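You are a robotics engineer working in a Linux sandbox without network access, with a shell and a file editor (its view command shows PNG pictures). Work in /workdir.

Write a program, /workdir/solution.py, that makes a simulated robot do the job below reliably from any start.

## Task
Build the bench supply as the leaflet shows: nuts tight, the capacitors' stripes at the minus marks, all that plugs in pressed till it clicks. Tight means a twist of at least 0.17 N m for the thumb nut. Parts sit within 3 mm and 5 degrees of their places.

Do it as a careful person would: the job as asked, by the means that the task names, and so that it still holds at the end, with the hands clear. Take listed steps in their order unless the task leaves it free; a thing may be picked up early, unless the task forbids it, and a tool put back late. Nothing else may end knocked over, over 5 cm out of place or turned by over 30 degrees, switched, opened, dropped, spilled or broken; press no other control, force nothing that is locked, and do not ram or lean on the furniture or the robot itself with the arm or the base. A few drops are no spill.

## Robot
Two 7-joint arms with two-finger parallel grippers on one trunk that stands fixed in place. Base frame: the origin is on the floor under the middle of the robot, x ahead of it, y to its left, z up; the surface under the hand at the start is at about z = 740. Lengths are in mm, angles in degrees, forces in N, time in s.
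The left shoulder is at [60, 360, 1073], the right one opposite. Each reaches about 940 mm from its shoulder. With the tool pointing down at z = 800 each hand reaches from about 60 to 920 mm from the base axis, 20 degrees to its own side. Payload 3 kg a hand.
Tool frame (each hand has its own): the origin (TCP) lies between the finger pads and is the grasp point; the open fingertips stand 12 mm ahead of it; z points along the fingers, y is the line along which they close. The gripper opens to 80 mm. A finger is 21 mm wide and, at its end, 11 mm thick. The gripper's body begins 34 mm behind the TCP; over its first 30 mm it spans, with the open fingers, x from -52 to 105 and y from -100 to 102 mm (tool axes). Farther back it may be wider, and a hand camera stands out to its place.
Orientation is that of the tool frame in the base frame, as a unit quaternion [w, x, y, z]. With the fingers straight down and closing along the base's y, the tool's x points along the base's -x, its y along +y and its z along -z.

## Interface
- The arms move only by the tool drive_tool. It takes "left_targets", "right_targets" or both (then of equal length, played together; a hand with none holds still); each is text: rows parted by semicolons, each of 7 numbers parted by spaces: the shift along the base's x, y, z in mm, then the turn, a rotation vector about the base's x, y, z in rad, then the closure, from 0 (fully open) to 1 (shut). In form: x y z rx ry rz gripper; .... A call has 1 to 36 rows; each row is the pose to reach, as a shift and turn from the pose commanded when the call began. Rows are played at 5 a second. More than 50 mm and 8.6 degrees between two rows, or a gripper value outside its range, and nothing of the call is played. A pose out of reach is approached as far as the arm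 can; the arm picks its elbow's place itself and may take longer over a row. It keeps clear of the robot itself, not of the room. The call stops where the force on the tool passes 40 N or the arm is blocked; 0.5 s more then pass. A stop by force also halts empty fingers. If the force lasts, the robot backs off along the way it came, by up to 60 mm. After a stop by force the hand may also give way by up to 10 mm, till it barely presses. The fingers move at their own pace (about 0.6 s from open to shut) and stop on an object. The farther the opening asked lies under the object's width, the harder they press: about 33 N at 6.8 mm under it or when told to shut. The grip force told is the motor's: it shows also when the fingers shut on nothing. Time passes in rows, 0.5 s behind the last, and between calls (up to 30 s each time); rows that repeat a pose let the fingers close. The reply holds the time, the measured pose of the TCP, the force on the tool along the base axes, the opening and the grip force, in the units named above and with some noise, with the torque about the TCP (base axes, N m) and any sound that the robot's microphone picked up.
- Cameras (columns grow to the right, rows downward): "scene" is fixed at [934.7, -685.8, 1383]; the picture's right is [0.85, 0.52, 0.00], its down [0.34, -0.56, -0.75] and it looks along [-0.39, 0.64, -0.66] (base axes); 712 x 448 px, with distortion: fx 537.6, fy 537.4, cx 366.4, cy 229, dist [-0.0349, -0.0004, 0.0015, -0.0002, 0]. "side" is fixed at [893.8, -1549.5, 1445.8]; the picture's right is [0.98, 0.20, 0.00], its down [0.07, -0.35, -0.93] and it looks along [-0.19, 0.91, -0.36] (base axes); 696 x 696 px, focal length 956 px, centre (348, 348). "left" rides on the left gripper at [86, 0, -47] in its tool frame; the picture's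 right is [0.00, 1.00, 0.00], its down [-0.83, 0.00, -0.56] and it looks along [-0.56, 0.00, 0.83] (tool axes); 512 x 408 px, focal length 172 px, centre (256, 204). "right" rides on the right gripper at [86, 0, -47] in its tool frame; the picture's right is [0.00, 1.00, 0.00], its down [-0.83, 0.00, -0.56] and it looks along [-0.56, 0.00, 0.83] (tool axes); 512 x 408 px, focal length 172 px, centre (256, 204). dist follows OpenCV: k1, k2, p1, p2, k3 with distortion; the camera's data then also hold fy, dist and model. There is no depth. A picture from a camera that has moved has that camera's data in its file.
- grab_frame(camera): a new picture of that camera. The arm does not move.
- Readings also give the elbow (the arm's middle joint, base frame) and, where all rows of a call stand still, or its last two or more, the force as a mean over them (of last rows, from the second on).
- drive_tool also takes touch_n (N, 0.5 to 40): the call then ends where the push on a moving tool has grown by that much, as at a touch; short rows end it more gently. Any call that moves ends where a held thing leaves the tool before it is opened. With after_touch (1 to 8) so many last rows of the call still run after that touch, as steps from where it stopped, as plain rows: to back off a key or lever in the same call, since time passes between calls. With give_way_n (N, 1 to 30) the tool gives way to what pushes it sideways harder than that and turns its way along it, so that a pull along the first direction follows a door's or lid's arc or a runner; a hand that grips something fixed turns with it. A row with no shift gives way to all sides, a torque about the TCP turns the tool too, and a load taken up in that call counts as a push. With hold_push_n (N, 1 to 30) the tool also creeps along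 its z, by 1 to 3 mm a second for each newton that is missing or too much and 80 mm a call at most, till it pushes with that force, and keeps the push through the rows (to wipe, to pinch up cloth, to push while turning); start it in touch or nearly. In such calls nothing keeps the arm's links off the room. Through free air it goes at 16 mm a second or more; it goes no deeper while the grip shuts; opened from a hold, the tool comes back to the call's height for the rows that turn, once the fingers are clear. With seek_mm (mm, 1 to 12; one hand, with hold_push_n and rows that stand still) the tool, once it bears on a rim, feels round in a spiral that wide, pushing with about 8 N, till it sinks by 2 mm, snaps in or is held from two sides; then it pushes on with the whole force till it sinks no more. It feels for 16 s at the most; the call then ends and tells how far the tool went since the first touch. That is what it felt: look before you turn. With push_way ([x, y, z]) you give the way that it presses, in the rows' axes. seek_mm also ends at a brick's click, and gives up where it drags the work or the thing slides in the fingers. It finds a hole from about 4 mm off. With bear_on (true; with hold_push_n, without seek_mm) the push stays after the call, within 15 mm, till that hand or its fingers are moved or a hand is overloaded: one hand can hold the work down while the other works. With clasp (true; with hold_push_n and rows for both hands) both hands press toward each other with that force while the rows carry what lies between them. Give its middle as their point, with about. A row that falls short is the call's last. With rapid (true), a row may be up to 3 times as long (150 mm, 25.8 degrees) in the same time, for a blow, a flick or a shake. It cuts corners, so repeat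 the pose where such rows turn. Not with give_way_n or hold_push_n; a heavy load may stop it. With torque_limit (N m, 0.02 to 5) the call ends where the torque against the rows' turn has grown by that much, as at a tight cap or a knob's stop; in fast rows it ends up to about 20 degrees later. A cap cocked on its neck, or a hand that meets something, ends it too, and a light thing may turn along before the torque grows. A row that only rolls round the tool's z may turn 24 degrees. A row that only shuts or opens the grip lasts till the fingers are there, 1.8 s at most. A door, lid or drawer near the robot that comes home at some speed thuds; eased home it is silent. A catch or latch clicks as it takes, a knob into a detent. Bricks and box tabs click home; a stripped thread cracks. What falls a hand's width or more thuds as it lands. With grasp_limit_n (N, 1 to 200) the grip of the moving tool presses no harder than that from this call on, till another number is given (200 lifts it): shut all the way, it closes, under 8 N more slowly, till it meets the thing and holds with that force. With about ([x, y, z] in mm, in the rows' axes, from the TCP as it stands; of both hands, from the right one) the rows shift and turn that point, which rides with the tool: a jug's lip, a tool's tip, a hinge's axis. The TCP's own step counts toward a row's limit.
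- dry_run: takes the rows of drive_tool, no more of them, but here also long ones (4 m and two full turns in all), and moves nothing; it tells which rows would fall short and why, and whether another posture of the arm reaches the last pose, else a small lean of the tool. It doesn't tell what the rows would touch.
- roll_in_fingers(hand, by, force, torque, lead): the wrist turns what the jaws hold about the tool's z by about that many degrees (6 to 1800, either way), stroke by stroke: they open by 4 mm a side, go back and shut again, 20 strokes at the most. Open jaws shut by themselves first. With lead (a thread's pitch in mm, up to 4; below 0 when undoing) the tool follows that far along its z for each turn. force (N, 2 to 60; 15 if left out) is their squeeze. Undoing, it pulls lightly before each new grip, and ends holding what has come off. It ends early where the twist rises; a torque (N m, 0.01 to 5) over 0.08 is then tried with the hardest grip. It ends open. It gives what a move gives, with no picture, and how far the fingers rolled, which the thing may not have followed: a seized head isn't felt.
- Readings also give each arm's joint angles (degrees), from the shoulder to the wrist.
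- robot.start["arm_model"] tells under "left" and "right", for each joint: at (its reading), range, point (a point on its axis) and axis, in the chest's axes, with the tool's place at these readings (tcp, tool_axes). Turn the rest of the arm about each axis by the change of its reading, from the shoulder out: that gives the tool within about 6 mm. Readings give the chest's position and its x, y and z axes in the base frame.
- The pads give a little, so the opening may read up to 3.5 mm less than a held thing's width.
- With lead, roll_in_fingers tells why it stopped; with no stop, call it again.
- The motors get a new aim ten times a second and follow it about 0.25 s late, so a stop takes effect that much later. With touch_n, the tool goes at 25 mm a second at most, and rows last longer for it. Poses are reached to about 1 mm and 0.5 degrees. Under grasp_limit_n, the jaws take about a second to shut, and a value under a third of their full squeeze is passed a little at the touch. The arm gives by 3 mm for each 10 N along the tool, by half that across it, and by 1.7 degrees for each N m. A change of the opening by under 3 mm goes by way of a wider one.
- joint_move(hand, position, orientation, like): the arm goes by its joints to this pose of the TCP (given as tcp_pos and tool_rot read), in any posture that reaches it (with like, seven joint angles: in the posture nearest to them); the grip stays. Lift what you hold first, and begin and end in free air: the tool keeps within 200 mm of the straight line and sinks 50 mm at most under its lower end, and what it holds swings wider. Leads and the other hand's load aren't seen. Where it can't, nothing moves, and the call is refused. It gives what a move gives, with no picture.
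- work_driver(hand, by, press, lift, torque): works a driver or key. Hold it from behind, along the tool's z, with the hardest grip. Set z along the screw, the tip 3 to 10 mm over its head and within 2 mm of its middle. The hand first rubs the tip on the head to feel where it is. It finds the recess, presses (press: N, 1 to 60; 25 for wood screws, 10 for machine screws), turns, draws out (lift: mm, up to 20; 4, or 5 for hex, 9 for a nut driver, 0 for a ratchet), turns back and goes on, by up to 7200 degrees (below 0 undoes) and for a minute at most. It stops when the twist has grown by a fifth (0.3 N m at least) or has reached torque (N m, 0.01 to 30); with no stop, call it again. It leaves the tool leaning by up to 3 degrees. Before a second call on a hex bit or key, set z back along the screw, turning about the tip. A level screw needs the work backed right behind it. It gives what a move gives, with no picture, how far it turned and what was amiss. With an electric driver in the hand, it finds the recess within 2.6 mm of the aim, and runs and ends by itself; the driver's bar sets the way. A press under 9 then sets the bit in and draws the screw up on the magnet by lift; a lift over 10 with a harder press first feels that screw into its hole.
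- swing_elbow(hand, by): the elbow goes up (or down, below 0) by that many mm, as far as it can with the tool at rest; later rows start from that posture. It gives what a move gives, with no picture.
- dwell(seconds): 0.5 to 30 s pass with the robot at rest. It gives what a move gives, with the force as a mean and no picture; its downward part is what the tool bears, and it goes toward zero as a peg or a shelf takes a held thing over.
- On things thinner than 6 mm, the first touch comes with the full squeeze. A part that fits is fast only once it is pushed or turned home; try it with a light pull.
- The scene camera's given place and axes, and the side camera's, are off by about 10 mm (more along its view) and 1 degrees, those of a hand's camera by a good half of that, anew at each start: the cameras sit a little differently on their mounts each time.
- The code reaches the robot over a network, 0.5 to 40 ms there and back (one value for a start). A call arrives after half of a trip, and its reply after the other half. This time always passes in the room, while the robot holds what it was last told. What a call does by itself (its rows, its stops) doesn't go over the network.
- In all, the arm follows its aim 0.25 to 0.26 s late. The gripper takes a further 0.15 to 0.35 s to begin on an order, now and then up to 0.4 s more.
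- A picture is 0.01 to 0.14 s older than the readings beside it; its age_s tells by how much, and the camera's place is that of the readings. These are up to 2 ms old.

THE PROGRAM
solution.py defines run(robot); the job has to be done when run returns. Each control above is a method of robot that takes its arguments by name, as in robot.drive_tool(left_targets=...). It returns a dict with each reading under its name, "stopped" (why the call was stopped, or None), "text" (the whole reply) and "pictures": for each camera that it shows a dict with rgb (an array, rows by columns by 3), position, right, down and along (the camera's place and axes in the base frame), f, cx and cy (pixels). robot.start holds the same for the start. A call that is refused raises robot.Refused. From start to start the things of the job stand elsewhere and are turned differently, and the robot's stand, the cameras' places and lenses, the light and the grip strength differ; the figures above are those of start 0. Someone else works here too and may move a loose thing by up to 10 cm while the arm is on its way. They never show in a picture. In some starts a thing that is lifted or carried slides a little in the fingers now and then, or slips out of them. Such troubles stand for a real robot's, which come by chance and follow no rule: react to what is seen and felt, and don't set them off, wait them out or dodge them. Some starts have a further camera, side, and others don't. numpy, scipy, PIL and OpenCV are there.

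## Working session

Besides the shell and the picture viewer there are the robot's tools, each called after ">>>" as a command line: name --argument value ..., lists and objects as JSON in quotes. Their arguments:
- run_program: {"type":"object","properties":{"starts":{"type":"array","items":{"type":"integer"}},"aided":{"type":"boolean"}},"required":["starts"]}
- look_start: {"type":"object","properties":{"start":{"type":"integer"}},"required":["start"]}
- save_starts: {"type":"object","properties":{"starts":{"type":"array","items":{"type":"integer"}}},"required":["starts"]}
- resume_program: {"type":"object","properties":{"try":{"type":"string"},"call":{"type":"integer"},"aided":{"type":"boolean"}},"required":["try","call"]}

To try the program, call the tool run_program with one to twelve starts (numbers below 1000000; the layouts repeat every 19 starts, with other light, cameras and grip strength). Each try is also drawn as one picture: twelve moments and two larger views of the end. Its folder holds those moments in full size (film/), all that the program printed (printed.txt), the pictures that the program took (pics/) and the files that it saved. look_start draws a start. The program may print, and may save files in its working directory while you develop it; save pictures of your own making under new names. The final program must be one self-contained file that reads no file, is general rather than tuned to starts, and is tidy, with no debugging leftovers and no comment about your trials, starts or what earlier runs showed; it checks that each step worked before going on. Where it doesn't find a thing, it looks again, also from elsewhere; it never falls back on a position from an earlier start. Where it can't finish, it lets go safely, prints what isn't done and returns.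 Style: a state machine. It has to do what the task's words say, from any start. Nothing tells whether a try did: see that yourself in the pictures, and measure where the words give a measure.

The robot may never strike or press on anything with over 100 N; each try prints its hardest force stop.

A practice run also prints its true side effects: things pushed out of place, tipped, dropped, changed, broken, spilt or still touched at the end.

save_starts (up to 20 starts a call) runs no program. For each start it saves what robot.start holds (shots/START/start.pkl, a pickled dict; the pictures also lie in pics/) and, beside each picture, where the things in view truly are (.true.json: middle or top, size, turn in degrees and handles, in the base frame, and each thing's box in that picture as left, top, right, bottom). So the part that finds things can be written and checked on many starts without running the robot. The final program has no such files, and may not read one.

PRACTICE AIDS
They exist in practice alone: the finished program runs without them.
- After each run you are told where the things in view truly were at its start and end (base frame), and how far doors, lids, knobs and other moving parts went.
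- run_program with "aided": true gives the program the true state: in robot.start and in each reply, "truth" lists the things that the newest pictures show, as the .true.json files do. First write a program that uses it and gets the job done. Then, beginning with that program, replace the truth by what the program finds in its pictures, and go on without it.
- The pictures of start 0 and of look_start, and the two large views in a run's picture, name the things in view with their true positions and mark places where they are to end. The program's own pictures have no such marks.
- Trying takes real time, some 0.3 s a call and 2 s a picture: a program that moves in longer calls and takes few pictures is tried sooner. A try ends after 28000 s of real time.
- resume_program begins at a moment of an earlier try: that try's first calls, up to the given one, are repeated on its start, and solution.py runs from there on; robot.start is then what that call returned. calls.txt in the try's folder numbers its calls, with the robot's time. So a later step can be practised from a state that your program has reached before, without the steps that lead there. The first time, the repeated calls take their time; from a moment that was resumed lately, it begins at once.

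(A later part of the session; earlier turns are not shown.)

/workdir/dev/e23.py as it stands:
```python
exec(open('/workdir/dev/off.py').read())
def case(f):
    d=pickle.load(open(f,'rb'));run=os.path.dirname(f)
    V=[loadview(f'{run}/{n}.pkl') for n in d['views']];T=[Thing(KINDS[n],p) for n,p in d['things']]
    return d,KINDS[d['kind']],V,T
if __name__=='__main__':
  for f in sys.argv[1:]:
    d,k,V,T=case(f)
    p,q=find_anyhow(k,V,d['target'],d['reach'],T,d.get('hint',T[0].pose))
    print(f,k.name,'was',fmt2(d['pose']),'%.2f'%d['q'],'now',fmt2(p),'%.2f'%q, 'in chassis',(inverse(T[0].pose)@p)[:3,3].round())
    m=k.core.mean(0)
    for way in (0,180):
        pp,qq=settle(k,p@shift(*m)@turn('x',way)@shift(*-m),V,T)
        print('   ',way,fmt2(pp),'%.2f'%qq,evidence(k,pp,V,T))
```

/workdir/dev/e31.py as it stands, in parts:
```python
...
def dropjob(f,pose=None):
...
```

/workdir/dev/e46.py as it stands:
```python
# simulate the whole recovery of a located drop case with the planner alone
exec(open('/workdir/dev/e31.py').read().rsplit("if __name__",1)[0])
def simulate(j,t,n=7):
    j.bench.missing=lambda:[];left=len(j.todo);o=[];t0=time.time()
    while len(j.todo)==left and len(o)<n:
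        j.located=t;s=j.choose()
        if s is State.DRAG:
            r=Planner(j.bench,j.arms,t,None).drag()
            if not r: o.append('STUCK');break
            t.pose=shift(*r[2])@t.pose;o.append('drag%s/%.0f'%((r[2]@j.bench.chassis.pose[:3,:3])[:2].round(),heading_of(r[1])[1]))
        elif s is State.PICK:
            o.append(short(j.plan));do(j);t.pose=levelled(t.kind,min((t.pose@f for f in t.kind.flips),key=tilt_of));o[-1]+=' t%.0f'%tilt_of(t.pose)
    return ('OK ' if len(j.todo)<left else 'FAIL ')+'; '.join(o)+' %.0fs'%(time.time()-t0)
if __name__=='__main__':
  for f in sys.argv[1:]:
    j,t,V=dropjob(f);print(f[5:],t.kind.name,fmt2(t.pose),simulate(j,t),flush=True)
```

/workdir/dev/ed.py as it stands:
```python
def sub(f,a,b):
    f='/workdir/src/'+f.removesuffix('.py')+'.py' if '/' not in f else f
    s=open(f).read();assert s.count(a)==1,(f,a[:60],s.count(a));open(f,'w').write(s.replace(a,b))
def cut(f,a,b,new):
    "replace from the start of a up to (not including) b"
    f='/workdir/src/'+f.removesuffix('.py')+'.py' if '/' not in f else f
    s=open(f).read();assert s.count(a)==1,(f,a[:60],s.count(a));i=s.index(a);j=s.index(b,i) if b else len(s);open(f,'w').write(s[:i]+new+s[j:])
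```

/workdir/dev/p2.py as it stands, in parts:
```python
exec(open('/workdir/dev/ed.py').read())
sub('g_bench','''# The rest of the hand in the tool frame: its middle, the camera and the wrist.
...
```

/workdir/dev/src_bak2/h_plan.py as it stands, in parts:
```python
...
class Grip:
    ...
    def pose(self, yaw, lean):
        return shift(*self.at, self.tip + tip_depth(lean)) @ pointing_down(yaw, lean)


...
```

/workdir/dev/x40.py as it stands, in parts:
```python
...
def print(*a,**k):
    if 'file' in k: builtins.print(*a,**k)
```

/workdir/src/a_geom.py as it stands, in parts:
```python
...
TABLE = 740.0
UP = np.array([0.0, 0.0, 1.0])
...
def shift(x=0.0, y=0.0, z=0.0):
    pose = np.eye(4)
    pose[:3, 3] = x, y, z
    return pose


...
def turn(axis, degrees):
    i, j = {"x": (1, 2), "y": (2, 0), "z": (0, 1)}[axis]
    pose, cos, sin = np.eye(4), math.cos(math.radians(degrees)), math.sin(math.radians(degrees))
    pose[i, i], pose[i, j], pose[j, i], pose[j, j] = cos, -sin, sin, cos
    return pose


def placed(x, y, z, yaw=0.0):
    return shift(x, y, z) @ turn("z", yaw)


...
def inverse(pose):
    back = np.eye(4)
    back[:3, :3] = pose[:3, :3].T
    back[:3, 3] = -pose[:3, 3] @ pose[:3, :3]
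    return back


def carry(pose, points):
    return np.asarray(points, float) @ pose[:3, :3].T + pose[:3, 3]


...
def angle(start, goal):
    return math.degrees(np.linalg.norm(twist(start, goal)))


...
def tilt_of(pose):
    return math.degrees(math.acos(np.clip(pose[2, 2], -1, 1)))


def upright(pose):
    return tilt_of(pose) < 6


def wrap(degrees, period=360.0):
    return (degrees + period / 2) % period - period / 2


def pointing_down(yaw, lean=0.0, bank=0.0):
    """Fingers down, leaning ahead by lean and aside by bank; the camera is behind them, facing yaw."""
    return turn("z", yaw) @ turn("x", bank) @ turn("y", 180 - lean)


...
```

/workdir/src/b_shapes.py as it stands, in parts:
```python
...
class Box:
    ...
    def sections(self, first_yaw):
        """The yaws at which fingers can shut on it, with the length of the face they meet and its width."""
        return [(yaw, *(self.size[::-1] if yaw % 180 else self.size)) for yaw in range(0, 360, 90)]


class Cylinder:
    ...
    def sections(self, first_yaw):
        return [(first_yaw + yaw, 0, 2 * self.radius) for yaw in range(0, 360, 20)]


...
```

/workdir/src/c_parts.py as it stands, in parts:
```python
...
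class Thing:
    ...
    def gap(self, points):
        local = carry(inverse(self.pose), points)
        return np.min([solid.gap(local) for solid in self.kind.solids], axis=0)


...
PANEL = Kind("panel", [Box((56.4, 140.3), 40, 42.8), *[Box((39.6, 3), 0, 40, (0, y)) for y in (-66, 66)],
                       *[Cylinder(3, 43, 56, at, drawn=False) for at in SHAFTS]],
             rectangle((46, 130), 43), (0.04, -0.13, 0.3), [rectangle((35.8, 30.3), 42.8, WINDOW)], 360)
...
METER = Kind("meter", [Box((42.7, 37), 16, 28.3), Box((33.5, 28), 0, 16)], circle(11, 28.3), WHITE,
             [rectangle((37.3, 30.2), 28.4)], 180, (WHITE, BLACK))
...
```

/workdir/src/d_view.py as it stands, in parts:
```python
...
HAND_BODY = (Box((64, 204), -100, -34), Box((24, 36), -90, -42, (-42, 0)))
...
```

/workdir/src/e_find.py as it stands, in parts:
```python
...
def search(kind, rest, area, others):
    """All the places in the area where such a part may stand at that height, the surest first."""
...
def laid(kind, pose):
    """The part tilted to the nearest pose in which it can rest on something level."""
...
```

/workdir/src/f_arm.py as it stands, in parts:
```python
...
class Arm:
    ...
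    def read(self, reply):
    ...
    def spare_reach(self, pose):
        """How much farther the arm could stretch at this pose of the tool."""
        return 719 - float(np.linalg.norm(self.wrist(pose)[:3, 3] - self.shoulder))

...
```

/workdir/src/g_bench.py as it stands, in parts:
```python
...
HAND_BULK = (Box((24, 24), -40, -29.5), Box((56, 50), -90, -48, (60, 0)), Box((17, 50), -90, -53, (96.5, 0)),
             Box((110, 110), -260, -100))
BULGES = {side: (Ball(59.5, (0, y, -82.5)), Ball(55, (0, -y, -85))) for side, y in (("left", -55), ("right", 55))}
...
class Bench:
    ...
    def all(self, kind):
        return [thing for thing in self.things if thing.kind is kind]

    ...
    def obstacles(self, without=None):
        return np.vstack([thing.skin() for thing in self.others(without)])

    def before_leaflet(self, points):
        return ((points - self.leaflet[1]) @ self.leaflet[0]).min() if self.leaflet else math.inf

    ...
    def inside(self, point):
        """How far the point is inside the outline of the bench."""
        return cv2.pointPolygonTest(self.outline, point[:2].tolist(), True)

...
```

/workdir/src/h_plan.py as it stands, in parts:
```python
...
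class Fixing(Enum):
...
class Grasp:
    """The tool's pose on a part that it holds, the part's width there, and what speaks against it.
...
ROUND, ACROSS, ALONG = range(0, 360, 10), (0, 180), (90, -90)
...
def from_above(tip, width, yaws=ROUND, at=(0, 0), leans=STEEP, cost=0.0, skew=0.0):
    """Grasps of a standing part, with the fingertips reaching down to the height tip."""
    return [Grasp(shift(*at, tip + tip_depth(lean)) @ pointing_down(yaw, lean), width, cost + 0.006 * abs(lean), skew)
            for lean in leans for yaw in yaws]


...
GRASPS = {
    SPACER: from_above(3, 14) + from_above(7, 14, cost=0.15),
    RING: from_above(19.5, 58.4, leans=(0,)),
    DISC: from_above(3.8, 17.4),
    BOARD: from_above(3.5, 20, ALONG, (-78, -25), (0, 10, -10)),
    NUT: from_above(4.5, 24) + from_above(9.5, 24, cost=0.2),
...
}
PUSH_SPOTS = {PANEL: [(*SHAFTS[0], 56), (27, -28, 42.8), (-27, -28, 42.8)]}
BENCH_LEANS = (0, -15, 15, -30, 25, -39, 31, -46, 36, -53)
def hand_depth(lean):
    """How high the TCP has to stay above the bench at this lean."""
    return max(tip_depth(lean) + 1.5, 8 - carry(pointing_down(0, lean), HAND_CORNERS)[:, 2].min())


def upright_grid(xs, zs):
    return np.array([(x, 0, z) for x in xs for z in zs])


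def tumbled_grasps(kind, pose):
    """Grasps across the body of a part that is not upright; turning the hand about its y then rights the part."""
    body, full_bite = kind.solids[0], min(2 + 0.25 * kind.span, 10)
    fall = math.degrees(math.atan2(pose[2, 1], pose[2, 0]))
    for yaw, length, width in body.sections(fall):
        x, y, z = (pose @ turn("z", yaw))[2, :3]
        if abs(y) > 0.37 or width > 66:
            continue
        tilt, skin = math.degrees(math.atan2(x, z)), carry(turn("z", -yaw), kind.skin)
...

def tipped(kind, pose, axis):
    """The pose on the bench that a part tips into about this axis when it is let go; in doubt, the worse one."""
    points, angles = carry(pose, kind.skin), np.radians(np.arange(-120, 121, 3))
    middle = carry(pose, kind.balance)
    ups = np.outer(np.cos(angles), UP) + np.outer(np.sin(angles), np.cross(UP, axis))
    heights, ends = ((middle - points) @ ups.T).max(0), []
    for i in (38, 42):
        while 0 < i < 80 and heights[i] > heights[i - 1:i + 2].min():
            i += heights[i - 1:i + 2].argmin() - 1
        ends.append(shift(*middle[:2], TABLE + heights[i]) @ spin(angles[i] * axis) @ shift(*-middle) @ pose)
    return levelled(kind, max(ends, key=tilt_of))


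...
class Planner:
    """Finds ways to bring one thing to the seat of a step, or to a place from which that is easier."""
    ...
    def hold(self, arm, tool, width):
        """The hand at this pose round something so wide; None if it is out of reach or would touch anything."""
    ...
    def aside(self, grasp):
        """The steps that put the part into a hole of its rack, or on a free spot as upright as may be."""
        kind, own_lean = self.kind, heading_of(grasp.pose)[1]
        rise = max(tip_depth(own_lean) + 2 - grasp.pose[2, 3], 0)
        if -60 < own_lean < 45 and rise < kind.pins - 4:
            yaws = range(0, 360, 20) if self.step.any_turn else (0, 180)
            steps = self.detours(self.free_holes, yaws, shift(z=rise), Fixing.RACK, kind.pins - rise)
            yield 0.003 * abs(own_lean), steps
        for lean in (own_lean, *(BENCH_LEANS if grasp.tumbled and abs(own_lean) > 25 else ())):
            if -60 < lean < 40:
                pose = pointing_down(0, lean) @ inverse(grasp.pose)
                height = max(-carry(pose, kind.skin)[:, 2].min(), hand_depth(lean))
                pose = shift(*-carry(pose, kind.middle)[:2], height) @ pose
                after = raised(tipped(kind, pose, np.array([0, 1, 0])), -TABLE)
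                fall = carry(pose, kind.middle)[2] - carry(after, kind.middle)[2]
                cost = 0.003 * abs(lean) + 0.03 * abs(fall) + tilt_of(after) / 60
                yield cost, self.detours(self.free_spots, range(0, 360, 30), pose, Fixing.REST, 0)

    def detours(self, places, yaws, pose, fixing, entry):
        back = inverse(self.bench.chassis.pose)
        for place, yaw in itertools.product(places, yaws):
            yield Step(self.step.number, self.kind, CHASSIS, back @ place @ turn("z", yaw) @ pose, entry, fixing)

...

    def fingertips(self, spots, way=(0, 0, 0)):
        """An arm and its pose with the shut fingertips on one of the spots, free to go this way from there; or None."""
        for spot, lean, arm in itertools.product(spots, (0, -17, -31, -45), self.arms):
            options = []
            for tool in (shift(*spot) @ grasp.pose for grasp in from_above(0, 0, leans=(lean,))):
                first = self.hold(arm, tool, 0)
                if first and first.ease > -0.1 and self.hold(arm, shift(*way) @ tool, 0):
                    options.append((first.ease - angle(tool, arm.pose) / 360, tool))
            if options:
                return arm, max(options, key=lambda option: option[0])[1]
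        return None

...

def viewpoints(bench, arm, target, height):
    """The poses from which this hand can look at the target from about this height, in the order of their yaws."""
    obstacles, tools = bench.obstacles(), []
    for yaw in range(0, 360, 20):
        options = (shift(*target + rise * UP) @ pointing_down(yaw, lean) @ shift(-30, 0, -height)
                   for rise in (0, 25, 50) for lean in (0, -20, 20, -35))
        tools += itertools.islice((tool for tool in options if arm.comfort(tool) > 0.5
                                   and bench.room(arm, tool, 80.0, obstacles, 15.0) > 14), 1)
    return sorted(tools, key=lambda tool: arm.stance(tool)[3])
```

```bash
cd /workdir; export OMP_NUM_THREADS=1; python3 - <<'E'
exec(open('dev/ed.py').read())
# pinned parts never rest on their pins
sub('h_plan','''                cost = 0.003 * abs(lean) + 0.03 * abs(fall) + tilt_of(after) / 60
                yield cost, self.detours(self.free_spots, range(0, 360, 30), pose, Fixing.REST, 0)
''','''                cost = 0.003 * abs(lean) + 0.03 * abs(fall) + tilt_of(after) / 60
                if not (kind.pins and upright(after)):
                    yield cost, self.detours(self.free_spots, range(0, 360, 30), pose, Fixing.REST, 0)
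''')
# grasps of a tumbled part by another solid than its body
cut('h_plan','def tumbled_grasps(kind, pose):','def tipped(kind','''def tumbled_grasps(kind, body, pose):
    """Grasps across one solid of a part that is not upright; turning the hand about its y then rights the part."""
    full_bite, fall = min(2 + 0.25 * kind.span, 10), math.degrees(math.atan2(pose[2, 1], pose[2, 0]))
    for yaw, length, width in body.sections(fall):
        frame = placed(*body.at, 0, yaw)
        x, y, z = (pose @ frame)[2, :3]
        if abs(y) > 0.37 or width > 66:
            continue
        tilt, skin, half = math.degrees(math.atan2(x, z)), carry(inverse(frame), kind.skin), length / 2
        face = upright_grid(np.linspace(-half, half, 1 + int(length / 4)), np.linspace(body.low, body.high, 12))
        places = upright_grid(np.arange(-half - 20, half + 20, 1.5), np.arange(body.low - 20, body.high + 20, 1.5))
        beside = skin[np.abs(np.abs(skin[:, 1]) - width / 2 - 5) < 4]

        def spare_height(tilt, lean):
            up = turn("y", tilt)[:3, 2]
            return places @ up - (skin @ up).min() - hand_depth(lean)

        def overlap(points, axes, back):
            across, _, deep = np.moveaxis((points @ axes)[None] - (places @ axes)[:, None], -1, 0)
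            return np.min([10.5 - np.abs(across), 12 - deep, deep + back], axis=0).max(1, initial=-np.inf)

        for pick_lean in BENCH_LEANS:
            lean = wrap(pick_lean - tilt)
            end_lean, axes = np.clip(lean, -46, 31), pointing_down(0, lean)[:3, :3]
            bite = overlap(face, axes, 8).clip(None, full_bite)
            spare = spare_height(tilt, pick_lean), spare_height(end_lean - lean, end_lean)
            worth = bite + 0.3 * spare[1].clip(None, 0) + 0.05 * np.minimum(*spare).clip(0, 6)
            worth[(spare[0] < 0) | (bite < 3) | (overlap(beside, axes, 40) > -2)
                  | (places @ axes[:, 2] > (skin @ axes[:, 2]).min() + 26)] = -np.inf
            for best in {np.where(spare[0] >= least, worth, -np.inf).argmax() for least in (0, 3.5, 8)}:
                if worth[best] > 0:
                    cost = 0.003 * abs(pick_lean) + 0.5 * abs(y) + 0.5 * (1 - bite[best] / full_bite)
                    yield Grasp(frame @ shift(*places[best]) @ pointing_down(0, lean), width, cost, tumbled=True)


def grasps_for(kind, pose):
    flips = [flip for flip in kind.flips if not upright(pose) and tilt_of(pose @ flip) < tilt_of(pose) + 20]
    tumbled = [replace(grasp, flip=flip) for flip in flips for index in HANDLES.get(kind, (0,))
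               for grasp in tumbled_grasps(kind, kind.solids[index], pose @ flip)]
    return (GRASPS[kind] if tilt_of(pose) < 25 else []) + tumbled


''')
sub('h_plan','PUSH_SPOTS = {PANEL','''# By which of its solids a tumbled part may be taken, if not by its body alone.
HANDLES = {PANEL: (0, 2)}
PUSH_SPOTS = {PANEL''')
E
python3 dev/e31.py runs/036_start226/any_w227.pkl | cut -c1-220; python3 dev/e46.py runs/036_start226/any_w227.pkl runs/036_start226/any_w267.pkl
```

```text
runs/036_start226/any_w227.pkl panel [672.0 -84.2 21.5 | yaw -18.5 tilt 59.4] 16 grasps
   room 10.0 comfort 1.00 left [-16.   0.  -4.] 3 []
   room 10.0 comfort 1.00 right [-16.   0.  -4.] 3 []
   room 10.0 comfort 0.63 left [-16. -15.  -4.] 3 []
   room 10.0 comfort 1.00 right [-16. -15.  -4.] 3 []
   room 10.0 comfort 1.00 left [164.  -0.   4.] 3 []
   room 10.0 comfort 1.00 right [164.  -0.   4.] 3 []
036_start226/any_w227.pkl panel [672.0 -84.2 21.5 | yaw -18.5 tilt 59.4] OK REST-pane l0.43>-46w3 t0; pane r0.92w56 t0 8s
036_start226/any_w267.pkl panel [665.2 -97.3 21.2 | yaw -19.6 tilt 57.7] OK REST-pane l0.44>-46w3 t0; pane r0.92w56 t0 9s
```

```bash
cd /workdir; export OMP_NUM_THREADS=1; cat > dev/e49.py <<'E'
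# synthetic tumbled panels
exec(open('/workdir/dev/e46.py').read().rsplit("if __name__",1)[0])
for ax,a in (('y',59),('y',-100),('y',100),('y',170),('x',90),('x',-90),('x',30)):
  for yaw in (-45,45):
    j,t,V=dropjob('runs/036_start226/any_w227.pkl')
    p=turn('z',yaw)@turn(ax,a)
    if a not in(59,30): p=laid(PANEL,p)
    s=carry(p,PANEL.skin);t.pose=shift(745-s[:,0].mean(),-20-s[:,1].mean(),TABLE-s[:,2].min())@p
    j.bench.things[:]=[o for o in j.bench.things if o.kind is not METER]
    G=[g for g in grasps_for(PANEL,t.pose) if g.tumbled]
    own=[min(s.gap(carry(inverse(g.pose),PANEL.skin)).min() for s in HAND_BODY+HAND_BULK+BULGES['left']+BULGES['right']) for g in G]
    print(ax,a,yaw,'tilt %.0f'%tilt_of(t.pose),len(G),'own %.1f'%min(own,default=99),simulate(j,t),flush=True)
E
python3 dev/e49.py; sed -n 1,30p src/d_view.py
```

```text
y 59 -45 tilt 59 16 own -0.9 FAIL drag[-35.  19.]/0; drag[-20.  -0.]/0; drag[20.  0.]/0; drag[-20.  -0.]/0; drag[20.  0.]/0; drag[-20.  -0.]/0; drag[20.  0.]/0 15s
y 59 45 tilt 59 16 own -0.9 OK REST-pane l0.48>-46w3 t0; pane r0.91w56 t0 10s
y -100 -45 tilt 78 20 own 0.5 FAIL drag[-35.  19.]/0; drag[-20.  -0.]/0; drag[20.  0.]/0; drag[-20.  -0.]/0; drag[20.  0.]/0; drag[-20.  -0.]/0; drag[20.  0.]/0 14s
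y -100 45 tilt 78 20 own 0.5 OK REST-pane l0.39/-30>31w3 t0; pane r0.91w56 t0 6s
y 100 -45 tilt 78 20 own 0.5 FAIL drag[-35.  19.]/0; drag[-20.  -0.]/0; drag[20.  0.]/0; drag[-20.  -0.]/0; drag[20.  0.]/0; drag[-20.  -0.]/0; drag[20.  0.]/0 14s
y 100 45 tilt 78 20 own 0.5 OK REST-pane l0.41/15>-46w3 t0; pane r0.91w56 t0 5s
y 170 -45 tilt 170 43 own 3.7 FAIL drag[-35.  19.]/0; drag[-20.  -0.]/0; drag[20.  0.]/0; drag[-20.  -0.]/0; drag[20.  0.]/0; drag[-20.  -0.]/0; drag[20.  0.]/0 31s
y 170 45 tilt 170 43 own 3.7 OK REST-pane l-1.16>25w3 t152; REST-pane l0.13/-46>25w3 t78; REST-pane l0.44/25>-46w3 t0; pane r0.92w56 t0 45s
x 90 -45 tilt 86 40 own 7.1 OK REST-pane l0.47/31>-55w56 t0; pane r0.92w56 t0 8s
x 90 45 tilt 86 40 own 7.1 OK REST-pane r-0.14/25>-46w39 t0; pane r0.97w56 t0 4s
x -90 -45 tilt 86 20 own 7.2 OK REST-pane l-0.52>-53w56 t0; pane r0.92w56 t0 3s
x -90 45 tilt 86 20 own 7.2 OK REST-pane l0.47/31>-55w56 t0; pane r0.88w56 t0 5s
x 30 -45 tilt 30 31 own 4.6 OK pane l0.60/-39>-9w56 t0 1s
x 30 45 tilt 30 31 own 4.6 OK pane r0.56/-15>15w56 t0 1s
# ---------------------------------------------------------------- pictures

class View:
    """One picture of a hand camera, with the hand's pose and opening at that moment."""

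    def __init__(self, picture, tool, opening, mount, bench_colour):
        self.rgb = np.ascontiguousarray(picture["rgb"])
        self.colours = self.rgb.astype(np.float32)
        self.focal = picture["f"]
        self.centre = np.array([picture["cx"], picture["cy"]]) - 0.5
        self.told = shift(*picture["position"])
        self.told[:3, :3] = Rotation.from_matrix(
            np.stack([picture["right"], picture["down"], picture["along"]], 1)).as_matrix()
        self.tool, self.opening, self.hand = tool, opening, HAND_BODY + fingers(opening)
        self.bench_colour = bench_colour
        self.remount(mount)

    def remount(self, mount):
        self.pose = self.told @ mount
        self.eye = self.pose[:3, 3]
        self.open = np.pad(np.ones(np.array(self.rgb.shape[:2]) - 8, np.uint8), 4)
        for solid in self.hand:
            pixels = self.project(carry(self.tool, solid.skin(20.0))).clip(-1e4, 1e4)
            cv2.fillConvexPoly(self.open, cv2.convexHull(pixels.astype(np.int32)), 0)

    def project(self, points):
        local = (points - self.eye) @ self.pose[:3, :3]
        return local[..., :2] / np.maximum(local[..., 2:], 1.0) * self.focal + self.centre

    def shows(self, pixels):
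```

```bash
cd /workdir; export OMP_NUM_THREADS=1; python3 - <<'E'
exec(open('dev/ed.py').read())
cut('h_plan','    def fingertips(self, spots','def viewpoints(','''    def fingertips(self, spots, way=(0, 0, 0), yaws=ROUND):
        """An arm and its pose with the shut fingertips on one of the spots, free to go this way from there; or None."""
        for spot, lean, arm in itertools.product(spots, (0, -17, -31, -45), self.arms):
            options = []
            for tool in (shift(*spot) @ grasp.pose for grasp in from_above(0, 0, yaws, leans=(lean,))):
                first = self.hold(arm, tool, 0)
                if first and first.ease > -0.15 and all(
                        self.hold(arm, shift(*np.multiply(way, share)) @ tool, 0) for share in (1, 0.67, 0.33)):
                    options.append((first.ease - angle(tool, arm.pose) / 360, tool))
            if options:
                return arm, max(options, key=lambda option: option[0])[1]
        return None

    def push(self):
        """An arm and its pose for pushing the thing home, or None."""
        top = max(self.kind.solids, key=lambda solid: solid.high)
        return self.fingertips(carry(self.thing.pose, PUSH_SPOTS.get(self.kind, [(*top.at, top.high)])))

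    @cached_property
    def ways_out(self):
        """The level ways by which the thing would get farthest into the open."""
        skin = self.thing.skin()
        walls = KDTree(self.obstacles[self.obstacles[:, 2] > skin[:, 2].min() + 4][:, :2])
        others = [other for other in self.bench.others(self.thing) if other.gap(skin).min() < 45]

        def gap(way):
            return min([other.gap(skin + way + 2 * UP).min() for other in others], default=0)

        def gain(way):
            reach = max(arm.spare_reach(shift(*skin.mean(0) + way) @ pointing_down(-45)) for arm in self.arms)
            return (min(walls.query((skin + way)[:, :2])[0].min(), 25) + 0.6 * min(reach, 40)
                    + 0.4 * min(self.bench.before_leaflet(skin + way), 80) - 0.1 * np.linalg.norm(way))

        ways = [turn("z", yaw)[:3, 0] * length for yaw in range(0, 360, 15) for length in (20, 40, 70)]
        ways = [way for way in ways if self.bench.inside(skin.mean(0) + way) > min(self.bench.inside(skin.mean(0)), 0)
                and min(gap(share * way) for share in np.linspace(0.1, 1, 7)) > min(gap(0 * way), 0) - 1.5]
        return sorted(ways, key=gain, reverse=True)[:6]

    def shove(self):
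        """An arm, its pose behind the thing and the way by which to shove that into the open; or None."""
        skin, middle = self.thing.skin(), carry(self.thing.pose, self.kind.balance)
        for way in self.ways_out:
            ahead = way / np.linalg.norm(way)
            spot = middle + ahead * (((skin - middle) @ ahead).min() - 21)
            spot[2] = max(middle[2] - 5, skin[:, 2].min() + 2.5)
            yaws = math.degrees(math.atan2(way[1], way[0])) + np.arange(0, 360, 90)
            found = self.fingertips([spot], way + 10 * ahead, yaws)
            if found:
                return *found, way + 10 * ahead
        return None

    def drag(self):
        """An arm, its pose on top of the thing and the way by which to drag that into the open; or None."""
        skin = self.thing.skin()
        top = skin[skin[:, 2] > skin[:, 2].max() - 1.5]
        for way in self.ways_out:
            middle, ahead = top.mean(0), way / np.linalg.norm(way)
            found = self.fingertips([middle, middle + ahead * max(((top - middle) @ ahead).max() - 3, 7)], way)
            if found:
                return *found, way
        return None


''')
sub('dev/e46.py',"r=Planner(j.bench,j.arms,t,None).drag()","P=Planner(j.bench,j.arms,t,None);sh=None if os.environ.get('NOSHOVE') else P.shove();r=sh or P.drag()")
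sub('dev/e46.py',"t.pose=shift(*r[2])@t.pose;o.append('drag%s/%.0f'%(","t.pose=shift(*r[2]*(1-10*bool(sh)/np.linalg.norm(r[2])))@t.pose;o.append(('shove' if sh else 'drag')+'%s/%.0f'%(")
E
python3 - <<'E' > /tmp/drags.txt
import glob,re
for f in sorted(glob.glob('/workdir/runs/03[2-6]_*/log.txt')):
    last=None
    for l in open(f):
        m=re.search(r"judge anyhow .*?\['(w\d+)'",l)
        if m: last=m[1]
        if '>> drag' in l and last: print(f[9:-7]+'any_'+last+'.pkl')
E
wc -l /tmp/drags.txt; split -n l/2 /tmp/drags.txt /tmp/dr_; (python3 dev/e46.py $(cat /tmp/dr_aa) > /tmp/o1 2>&1 & python3 dev/e46.py $(cat /tmp/dr_ab) > /tmp/o2 2>&1; wait); cat /tmp/o1 /tmp/o2 | sed 's/\[[^]]*| yaw [^ ]*//' | cut -c1-210
```

```text
57 /tmp/drags.txt
Still running in the background as job /tmp/bash_jobs.1000/c2750c9df9e9 (pid 9567).
```

```bash
cd /workdir; for s in 224 225 226 227; do grep -n -i -B7 -A2 "STOP.*force\|force.*40" runs/036_start$s/log.txt | cut -c1-200 | head -40; done
```

```text
66->> insert spacer
67-   #51 t=104 drive l n=3 last=[0.9, 1.8, -10.7] {'touch_n': 4} -> 500.7 -2.9 66.7 F[0.0, 0.1, -0.1] M[-0.01, 0.02, 0.0] op 12.6 g 36 
68-      err [-0.3 -0.9 41.6] [0.1 0.4 0.3]
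69-   #52 t=105 drive l n=5 last=[0.8, 0.4, -4.6] {'touch_n': 4} -> 502.1 -2.3 61.2 F[-0.1, 0.5, 0.1] M[0.05, 0.0, 0.0] op 12.6 g 36 
70-      err [ 0.3  0.5 36.1] [-0.1 -0.3  0.1]
71-   #53 t=106 drive l n=2 last=[-0.6, -0.2, -1.6] {'touch_n': 4} -> 501.0 -2.2 60.2 F[0.4, 0.2, -0.5] M[0.01, 0.0, 0.02] op 12.6 g 36 
72-      err [-0.6 -0.1 35.1] [ 0.3  0.1 -0.1]
73:   #54 t=107 drive l n=22 last=[0.5, -0.3, -39.1] {'touch_n': 4} -> 501.4 -3.5 56.5 F[-0.8, -0.2, -0.4] M[0.01, -0.02, -0.02] op 12.6 g 36 stopped in row 5 (left hand): the force on the tool change
74-      err [ 0.7 -0.6 31.4] [0.3 0.1 0.1]
75:   #55 t=109 drive l n=29 last=[0.0, 0.0, -39.4] {'touch_n': 8} -> 501.3 -3.5 56.3 F[-0.9, -0.9, 1.4] M[-0.02, 0.05, 0.02] op 12.6 g 36 stopped in row 5 (left hand): the force on the tool changed b
76-      err [ 0.6 -0.8 31.2] [ 0.1  0.  -0.1]
77:   #56 t=115 drive l n=30 last=[0.0, 0.0, -41.7] {'touch_n': 13} -> 501.1 -3.0 24.3 F[-2.0, -0.9, 0.8] M[-0.03, 0.03, -0.02] op 12.6 g 36 stopped in row 27 (left hand): the force on the tool change
78-      err [ 0.1 -0.6 -0.8] [ 0.1  0.1 -0.1]
79->> release spacer
--
107->> insert spacer
108-   #69 t=134 drive l n=5 last=[-0.4, 3.6, -12.9] {'touch_n': 4} -> 599.8 -126.8 62.6 F[0.3, 0.7, 0.3] M[-0.02, 0.01, 0.01] op 12.6 g 36 
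109-      err [-1.7  0.4 39.5] [0.3 0.4 0.2]
110-   #70 t=135 drive l n=3 last=[0.7, -1.4, -2.5] {'touch_n': 4} -> 600.5 -128.9 60.1 F[-0.1, -0.1, -0.2] M[0.02, -0.01, 0.02] op 12.6 g 36 
111-      err [ 0.5 -0.5 37. ] [-0.2  0.1  0.2]
112-   #71 t=136 drive l n=2 last=[-0.0, 0.7, -2.5] {'touch_n': 4} -> 601.0 -127.6 58.8 F[0.1, 0.4, 0.3] M[-0.01, 0.03, -0.01] op 12.6 g 36 
113-      err [-0.1  0.8 35.7] [ 0.2 -0.3 -0.3]
114:   #72 t=140 drive l n=22 last=[-0.5, -0.6, -39.7] {'touch_n': 4} -> 600.4 -129.2 22.9 F[-0.5, 0.2, 0.3] M[0.01, -0.01, 0.02] op 12.6 g 36 stopped in row 22 (left hand): the force on the tool chan
115-      err [ 0.7 -0.7 -0.2] [-0.1 -0.   0. ]
116->> release spacer
--
146->> insert transformer
147-   #85 t=160 drive l n=3 last=[-0.2, 0.7, -11.9] {'touch_n': 4} -> 581.7 34.0 108.2 F[0.1, 0.5, -4.1] M[0.01, 0.02, -0.01] op 57.4 g 36 
148-      err [-0.6 -0.  66.1] [0.1 0.2 0.3]
149-   #86 t=161 drive l n=3 last=[0.3, -0.3, -3.1] {'touch_n': 4} -> 582.5 33.7 105.2 F[0.3, -0.4, -3.7] M[0.02, 0.0, -0.01] op 57.4 g 36 
150-      err [ 0.2  0.3 63.1] [-0.   0.1 -0.2]
151-   #87 t=162 drive l n=2 last=[-0.5, -0.0, -2.6] {'touch_n': 4} -> 582.9 33.7 103.5 F[0.2, -0.2, -5.0] M[0.03, 0.0, -0.03] op 57.4 g 36 
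152-      err [ 0.6  0.8 61.4] [ 0.2 -0.2  0.2]
153:   #88 t=170 drive l n=35 last=[-0.9, -0.0, -65.4] {'touch_n': 4} -> 581.8 33.3 42.2 F[-0.8, 0.4, -2.3] M[-0.01, 0.04, -0.02] op 57.4 g 36 stopped in row 35 (left hand): the force on the tool chan
154-      err [ 0.2 -0.4  0.1] [ 0.  -0.1  0.2]
155->> release transformer
--
183->> insert board
184-   #101 t=189 drive l n=5 last=[1.0, 0.5, -12.3] {'touch_n': 4} -> 482.8 -20.5 64.4 F[-0.3, 0.5, 0.0] M[0.0, 0.03, 0.01] op 19.1 g 36 
185-      err [-0.5  1.3 26. ] [-0.   0.3  0.2]
66->> insert spacer
67-   #51 t=102 drive l n=3 last=[-0.5, 1.6, -10.4] {'touch_n': 4} -> 481.2 -23.5 66.8 F[-0.9, 0.4, 0.7] M[-0.01, -0.01, 0.01] op 12.6 g 45 
68-      err [ 0.5 -0.3 42. ] [ 0.2 -0.1 -0.4]
69-   #52 t=103 drive l n=5 last=[-0.2, 0.6, -5.0] {'touch_n': 4} -> 480.7 -23.4 61.7 F[-0.5, -0.3, 0.5] M[-0.03, 0.01, 0.04] op 12.6 g 45 
70-      err [ 0.1 -0.5 36.9] [0.1 0.  0.2]
71-   #53 t=104 drive l n=2 last=[0.3, 0.5, -2.4] {'touch_n': 4} -> 481.7 -22.9 58.9 F[-0.1, 0.1, 0.3] M[-0.02, -0.02, 0.0] op 12.6 g 45 
72-      err [ 0.5  0.5 34.1] [0.1 0.  0.2]
73:   #54 t=108 drive l n=22 last=[-0.7, -0.0, -38.1] {'touch_n': 4} -> 480.3 -22.9 31.2 F[1.1, -0.7, 0.5] M[-0.01, 0.01, 0.02] op 12.6 g 44 stopped in row 18 (left hand): the force on the tool change
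74-      err [-0.5 -0.5  6.4] [-0.  -0.3 -0.4]
75:   #55 t=111 drive l n=12 last=[0.0, 0.0, -14.4] {'touch_n': 8} -> 481.0 -22.8 25.0 F[0.7, -0.9, 1.0] M[-0.01, -0.05, 0.0] op 12.6 g 45 stopped in row 9 (left hand): the force on the tool changed b
76-      err [-0.   0.   0.2] [-0.  -0.3 -0.4]
77->> release spacer
--
105->> insert spacer
106-   #68 t=129 drive l n=5 last=[1.3, 1.2, -12.0] {'touch_n': 4} -> 597.1 -134.0 65.6 F[0.2, 0.0, -0.7] M[-0.02, -0.03, 0.03] op 12.5 g 45 
107-      err [ 0.5  0.8 41.7] [ 0.2 -0.1  0.1]
108-   #69 t=131 drive l n=5 last=[-0.9, -0.2, -4.7] {'touch_n': 4} -> 596.1 -133.9 60.5 F[0.1, 0.1, 0.1] M[-0.01, 0.0, -0.03] op 12.5 g 45 
109-      err [-0.4  0.1 36.6] [-0.2  0.1  0.1]
110-   #70 t=132 drive l n=2 last=[0.1, -0.3, -2.1] {'touch_n': 4} -> 596.3 -133.7 58.3 F[0.1, -0.3, -0.1] M[0.02, 0.01, 0.0] op 12.5 g 45 
111-      err [-0.3  0.4 34.4] [-0.2  0.1  0.1]
112:   #71 t=137 drive l n=22 last=[-0.1, -0.5, -38.4] {'touch_n': 4} -> 596.2 -135.4 23.7 F[0.6, -0.5, 0.7] M[-0.03, 0.04, 0.03] op 12.5 g 45 stopped in row 22 (left hand): the force on the tool chan
113-      err [ 0.8 -0.8 -0.2] [ 0.3 -0.   0.1]
114->> release spacer
--
144->> insert transformer
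145-   #84 t=157 drive l n=5 last=[-0.4, -1.1, -12.6] {'touch_n': 4} -> 555.5 22.3 107.3 F[0.4, 0.3, -4.3] M[-0.02, 0.02, -0.02] op 57.2 g 45 
146-      err [-1.  -1.3 66.1] [-0.1  0.1 -0.3]
147-   #85 t=158 drive l n=3 last=[1.6, 0.2, -3.1] {'touch_n': 4} -> 557.5 22.0 104.4 F[-0.7, -0.5, -3.5] M[-0.01, -0.02, 0.01] op 57.2 g 44 
148-      err [ 0.6 -0.1 63.2] [-0.1  0.1  0.2]
149-   #86 t=159 drive l n=3 last=[-0.4, 0.5, -2.7] {'touch_n': 4} -> 557.5 22.7 101.3 F[0.3, -0.9, -4.3] M[-0.03, 0.01, -0.01] op 57.2 g 45 
150-      err [ 0.1  0.6 60.1] [ 0.3 -0.2  0.2]
151:   #87 t=166 drive l n=35 last=[-0.4, -0.2, -64.1] {'touch_n': 4} -> 557.5 22.7 41.4 F[1.0, -0.5, -2.7] M[0.0, 0.01, 0.0] op 57.2 g 45 stopped in row 35 (left hand): the force on the tool changed 
152-      err [0.1 0.6 0.2] [ 0.2 -0.1  0.4]
153->> release transformer
--
181->> insert board
182-   #100 t=185 drive l n=5 last=[0.6, 1.8, -12.3] {'touch_n': 4} -> 464.1 -41.2 66.3 F[0.1, 0.4, 0.1] M[0.03, 0.05, 0.0] op 19.1 g 45 
183-      err [-1.5  0.7 28. ] [ 0.2 -0.2  0. ]
184-   #101 t=187 drive l n=5 last=[0.7, -1.5, -4.7] {'touch_n': 4} -> 465.7 -43.0 60.8 F[0.0, -0.3, -0.5] M[0.0, 0.02, 0.02] op 19.1 g 45 
185-      err [ 0.8  0.5 21.8] [0.3 0.4 0. ]
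66->> insert spacer
67-   #51 t=106 drive l n=5 last=[0.4, -0.2, -12.1] {'touch_n': 4} -> 474.4 -22.3 65.6 F[0.2, 0.1, 0.7] M[-0.01, -0.04, 0.01] op 12.2 g 20 
68-      err [ 0.3  0.4 41.1] [ 0.2  0.2 -0. ]
69-   #52 t=108 drive l n=5 last=[-0.5, 0.0, -4.1] {'touch_n': 4} -> 474.1 -22.3 61.0 F[-0.1, -0.1, 0.1] M[0.03, -0.02, -0.03] op 12.2 g 20 
70-      err [ 0.1 -0.  36.5] [-0.4 -0.3 -0. ]
71-   #53 t=109 drive l n=2 last=[-0.2, 0.0, -2.0] {'touch_n': 4} -> 473.9 -22.6 58.9 F[0.8, -0.3, -0.2] M[-0.03, 0.03, 0.0] op 12.2 g 20 
72-      err [ 0.2 -0.2 34.4] [ 0.2  0.2 -0. ]
73:   #54 t=114 drive l n=22 last=[0.0, 0.3, -38.4] {'touch_n': 4} -> 473.5 -22.2 24.3 F[-0.1, 0.4, 0.5] M[0.01, 0.0, 0.01] op 12.2 g 20 stopped in row 21 (left hand): the force on the tool changed by
74-      err [-0.3 -0.3 -0.2] [ 0.1 -0.2 -0. ]
75->> release spacer
--
103->> insert spacer
104-   #67 t=132 drive l n=3 last=[-0.2, -0.1, -11.8] {'touch_n': 4} -> 584.5 -138.2 65.3 F[-0.2, -0.5, 0.0] M[0.0, 0.01, 0.0] op 13.0 g 20 
105-      err [ 0.2  0.2 41.7] [ 0.3 -0.1  0. ]
106-   #68 t=134 drive l n=5 last=[-0.2, 0.1, -4.7] {'touch_n': 4} -> 584.2 -138.0 59.8 F[0.4, -0.3, 0.0] M[-0.01, -0.03, 0.0] op 13.0 g 20 
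107-      err [-0.1  0.1 36.2] [ 0.2 -0.1  0. ]
108-   #69 t=135 drive l n=2 last=[0.1, -0.1, -1.7] {'touch_n': 4} -> 584.1 -138.0 58.9 F[0.1, -0.6, 0.4] M[0.01, -0.01, 0.02] op 13.0 g 20 
109-      err [-0.3 -0.1 35.3] [-0.2  0.2  0. ]
110:   #70 t=140 drive l n=22 last=[0.2, -0.1, -39.3] {'touch_n': 4} -> 584.9 -138.5 23.7 F[0.3, -0.1, 0.2] M[0.0, 0.0, -0.01] op 13.0 g 20 stopped in row 22 (left hand): the force on the tool changed
111-      err [0.7 0.2 0.1] [-0.2  0.2  0. ]
112->> release spacer
--
142->> insert transformer
143-   #83 t=158 drive l n=3 last=[0.1, 0.1, -11.5] {'touch_n': 4} -> 551.1 22.0 108.5 F[-0.1, 0.0, -4.4] M[0.01, 0.0, -0.02] op 57.5 g 19 
144-      err [-0.6  0.1 67.8] [-0.1 -0.1 -0.2]
145-   #84 t=160 drive l n=5 last=[0.3, -0.6, -4.8] {'touch_n': 4} -> 551.9 21.4 103.2 F[0.3, -0.3, -4.0] M[0.02, -0.02, 0.0] op 57.5 g 20 
146-      err [ 0.4  0.3 62.5] [-0.1 -0.1  0.2]
147-   #85 t=161 drive l n=2 last=[-0.5, 0.0, -2.0] {'touch_n': 4} -> 551.2 20.6 101.1 F[-0.3, 0.3, -4.0] M[-0.03, 0.0, 0.0] op 57.5 g 20 
148-      err [ 0.3 -0.7 60.4] [ 0.   0.3 -0.1]
149:   #86 t=168 drive l n=35 last=[0.2, 0.8, -64.4] {'touch_n': 4} -> 551.8 22.2 40.8 F[0.5, -0.8, -2.6] M[-0.03, -0.03, 0.01] op 57.5 g 20 stopped in row 34 (left hand): the force on the tool change
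150-      err [-0.4  0.8  0.1] [ 0.   0.3 -0.1]
151->> release transformer
--
179->> insert board
180-   #99 t=187 drive l n=5 last=[-0.2, 0.4, -12.2] {'touch_n': 4} -> 456.8 -41.5 65.0 F[-0.4, -0.1, -0.4] M[0.04, 0.07, -0.01] op 19.2 g 20 
181-      err [ 0.1  0.  26.5] [ 0.2 -0.1 -0.1]
182-   #100 t=188 drive l n=3 last=[-0.1, -0.1, -3.3] {'touch_n': 4} -> 456.3 -41.6 62.0 F[0.2, -0.8, 0.8] M[0.03, 0.07, 0.01] op 19.2 g 20 
183-      err [-0.5  0.3 23.2] [0.  0.1 0.4]
184-   #101 t=189 drive l n=3 last=[0.4, -0.0, -2.8] {'touch_n': 4} -> 456.3 -41.9 59.5 F[-0.2, -1.2, -0.7] M[0.04, 0.06, 0.04] op 19.2 g 20 
185-      err [-0.  -0.7 20.7] [-0.1  0.  -0.1]
66->> insert spacer
67-   #51 t=102 drive l n=4 last=[-1.0, 1.0, -11.9] {'touch_n': 4} -> 489.1 7.3 66.4 F[-0.8, 0.5, 0.1] M[-0.02, 0.03, 0.03] op 12.0 g 34 
68-      err [-0.2 -0.  42.2] [-0.2  0.1 -0.2]
69-   #52 t=103 drive l n=5 last=[0.1, -0.1, -5.2] {'touch_n': 4} -> 489.3 7.5 61.3 F[-0.6, -0.2, 0.5] M[-0.01, 0.0, 0.01] op 12.0 g 34 
70-      err [-0.2  0.2 37.1] [-0.2  0.1 -0.2]
71-   #53 t=104 drive l n=2 last=[-0.1, -0.3, -2.6] {'touch_n': 4} -> 488.4 7.0 58.3 F[-0.5, -0.5, 0.0] M[-0.02, 0.04, 0.02] op 12.0 g 34 
72-      err [-0.5 -0.6 34.1] [0.3 0.2 0.2]
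73:   #54 t=109 drive l n=22 last=[0.8, 0.2, -38.1] {'touch_n': 4} -> 488.9 7.6 24.3 F[0.2, -0.8, 1.0] M[-0.02, -0.02, 0.0] op 12.0 g 34 stopped in row 21 (left hand): the force on the tool changed by
74-      err [-0.5  0.1  0.1] [ 0.1 -0.1  0.2]
75->> release spacer
--
103->> insert spacer
104-   #67 t=127 drive l n=3 last=[-0.4, 1.3, -11.4] {'touch_n': 4} -> 598.6 -108.4 65.2 F[0.8, -0.1, -0.9] M[0.01, 0.01, 0.0] op 12.8 g 34 
105-      err [-0.5  0.3 41.3] [-0.1  0.1  0.2]
106-   #68 t=129 drive l n=5 last=[0.1, -0.6, -4.3] {'touch_n': 4} -> 599.3 -108.1 60.1 F[-1.0, -0.2, 0.6] M[0.0, -0.02, -0.01] op 12.8 g 34 
107-      err [-0.2  1.1 36.2] [ 0.2  0.1 -0.3]
108-   #69 t=130 drive l n=2 last=[-0.6, -0.9, -1.7] {'touch_n': 4} -> 598.8 -109.1 58.9 F[-0.8, 0.0, -0.5] M[0.05, 0.0, -0.04] op 12.8 g 34 
109-      err [ 0.1  0.  35. ] [ 0.2  0.1 -0.3]
110:   #70 t=134 drive l n=22 last=[-0.1, 0.1, -39.0] {'touch_n': 4} -> 598.6 -109.5 23.9 F[0.1, -0.3, 0.3] M[0.02, 0.01, 0.0] op 12.8 g 34 stopped in row 22 (left hand): the force on the tool changed
111-      err [ 0.3 -0.5  0. ] [-0.2 -0.   0.3]
112->> release spacer
--
142->> insert transformer
143-   #83 t=153 drive l n=3 last=[1.0, -0.9, -11.7] {'touch_n': 4} -> 568.4 50.5 107.8 F[0.8, 0.6, -4.1] M[-0.01, 0.0, 0.01] op 56.5 g 34 
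144-      err [ 0.3 -0.4 66.7] [-0.2  0.3 -0.3]
145-   #84 t=154 drive l n=3 last=[-0.1, 0.6, -3.7] {'touch_n': 4} -> 568.7 51.1 104.3 F[-1.4, 0.0, -4.0] M[-0.01, -0.02, -0.03] op 56.5 g 34 
146-      err [ 0.4  0.3 63.2] [-0.  -0.2  0.3]
147-   #85 t=156 drive l n=3 last=[-0.4, -0.0, -2.7] {'touch_n': 4} -> 568.7 51.3 101.0 F[-0.9, 0.8, -5.0] M[-0.01, 0.02, 0.01] op 56.5 g 34 
148-      err [ 0.2  0.4 59.9] [-0.1 -0.1 -0.3]
149:   #86 t=163 drive l n=34 last=[-0.4, -0.2, -63.9] {'touch_n': 4} -> 567.9 50.9 41.0 F[0.2, 0.8, -2.8] M[-0.05, 0.04, 0.02] op 56.5 g 34 stopped in row 33 (left hand): the force on the tool change
150-      err [-0.1 -0.3 -0.1] [0.3 0.  0.2]
151->> release transformer
--
181->> insert board
182-   #102 t=194 drive r n=3 last=[-1.1, -0.4, -11.5] {'touch_n': 4} -> 472.2 -11.2 65.2 F[0.3, 0.1, -0.6] M[0.04, 0.02, 0.02] op 18.9 g 34 
183-      err [-0.6 -0.1 26.1] [-0.  -0.   0.2]
184-   #103 t=195 drive r n=3 last=[0.7, -0.1, -3.1] {'touch_n': 4} -> 473.4 -11.8 62.5 F[0.0, -0.3, -0.7] M[0.0, 0.07, 0.01] op 18.9 g 34 
185-      err [ 0.7  0.3 23.4] [-0.  -0.   0.2]
186-   #104 t=196 drive r n=3 last=[-0.5, 0.5, -2.9] {'touch_n': 4} -> 472.1 -11.1 59.3 F[0.0, -0.4, -1.1] M[0.05, 0.04, 0.0] op 18.9 g 33 
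187-      err [-0.5 -0.9 20.1] [ 0.   0.1 -0.3]
```

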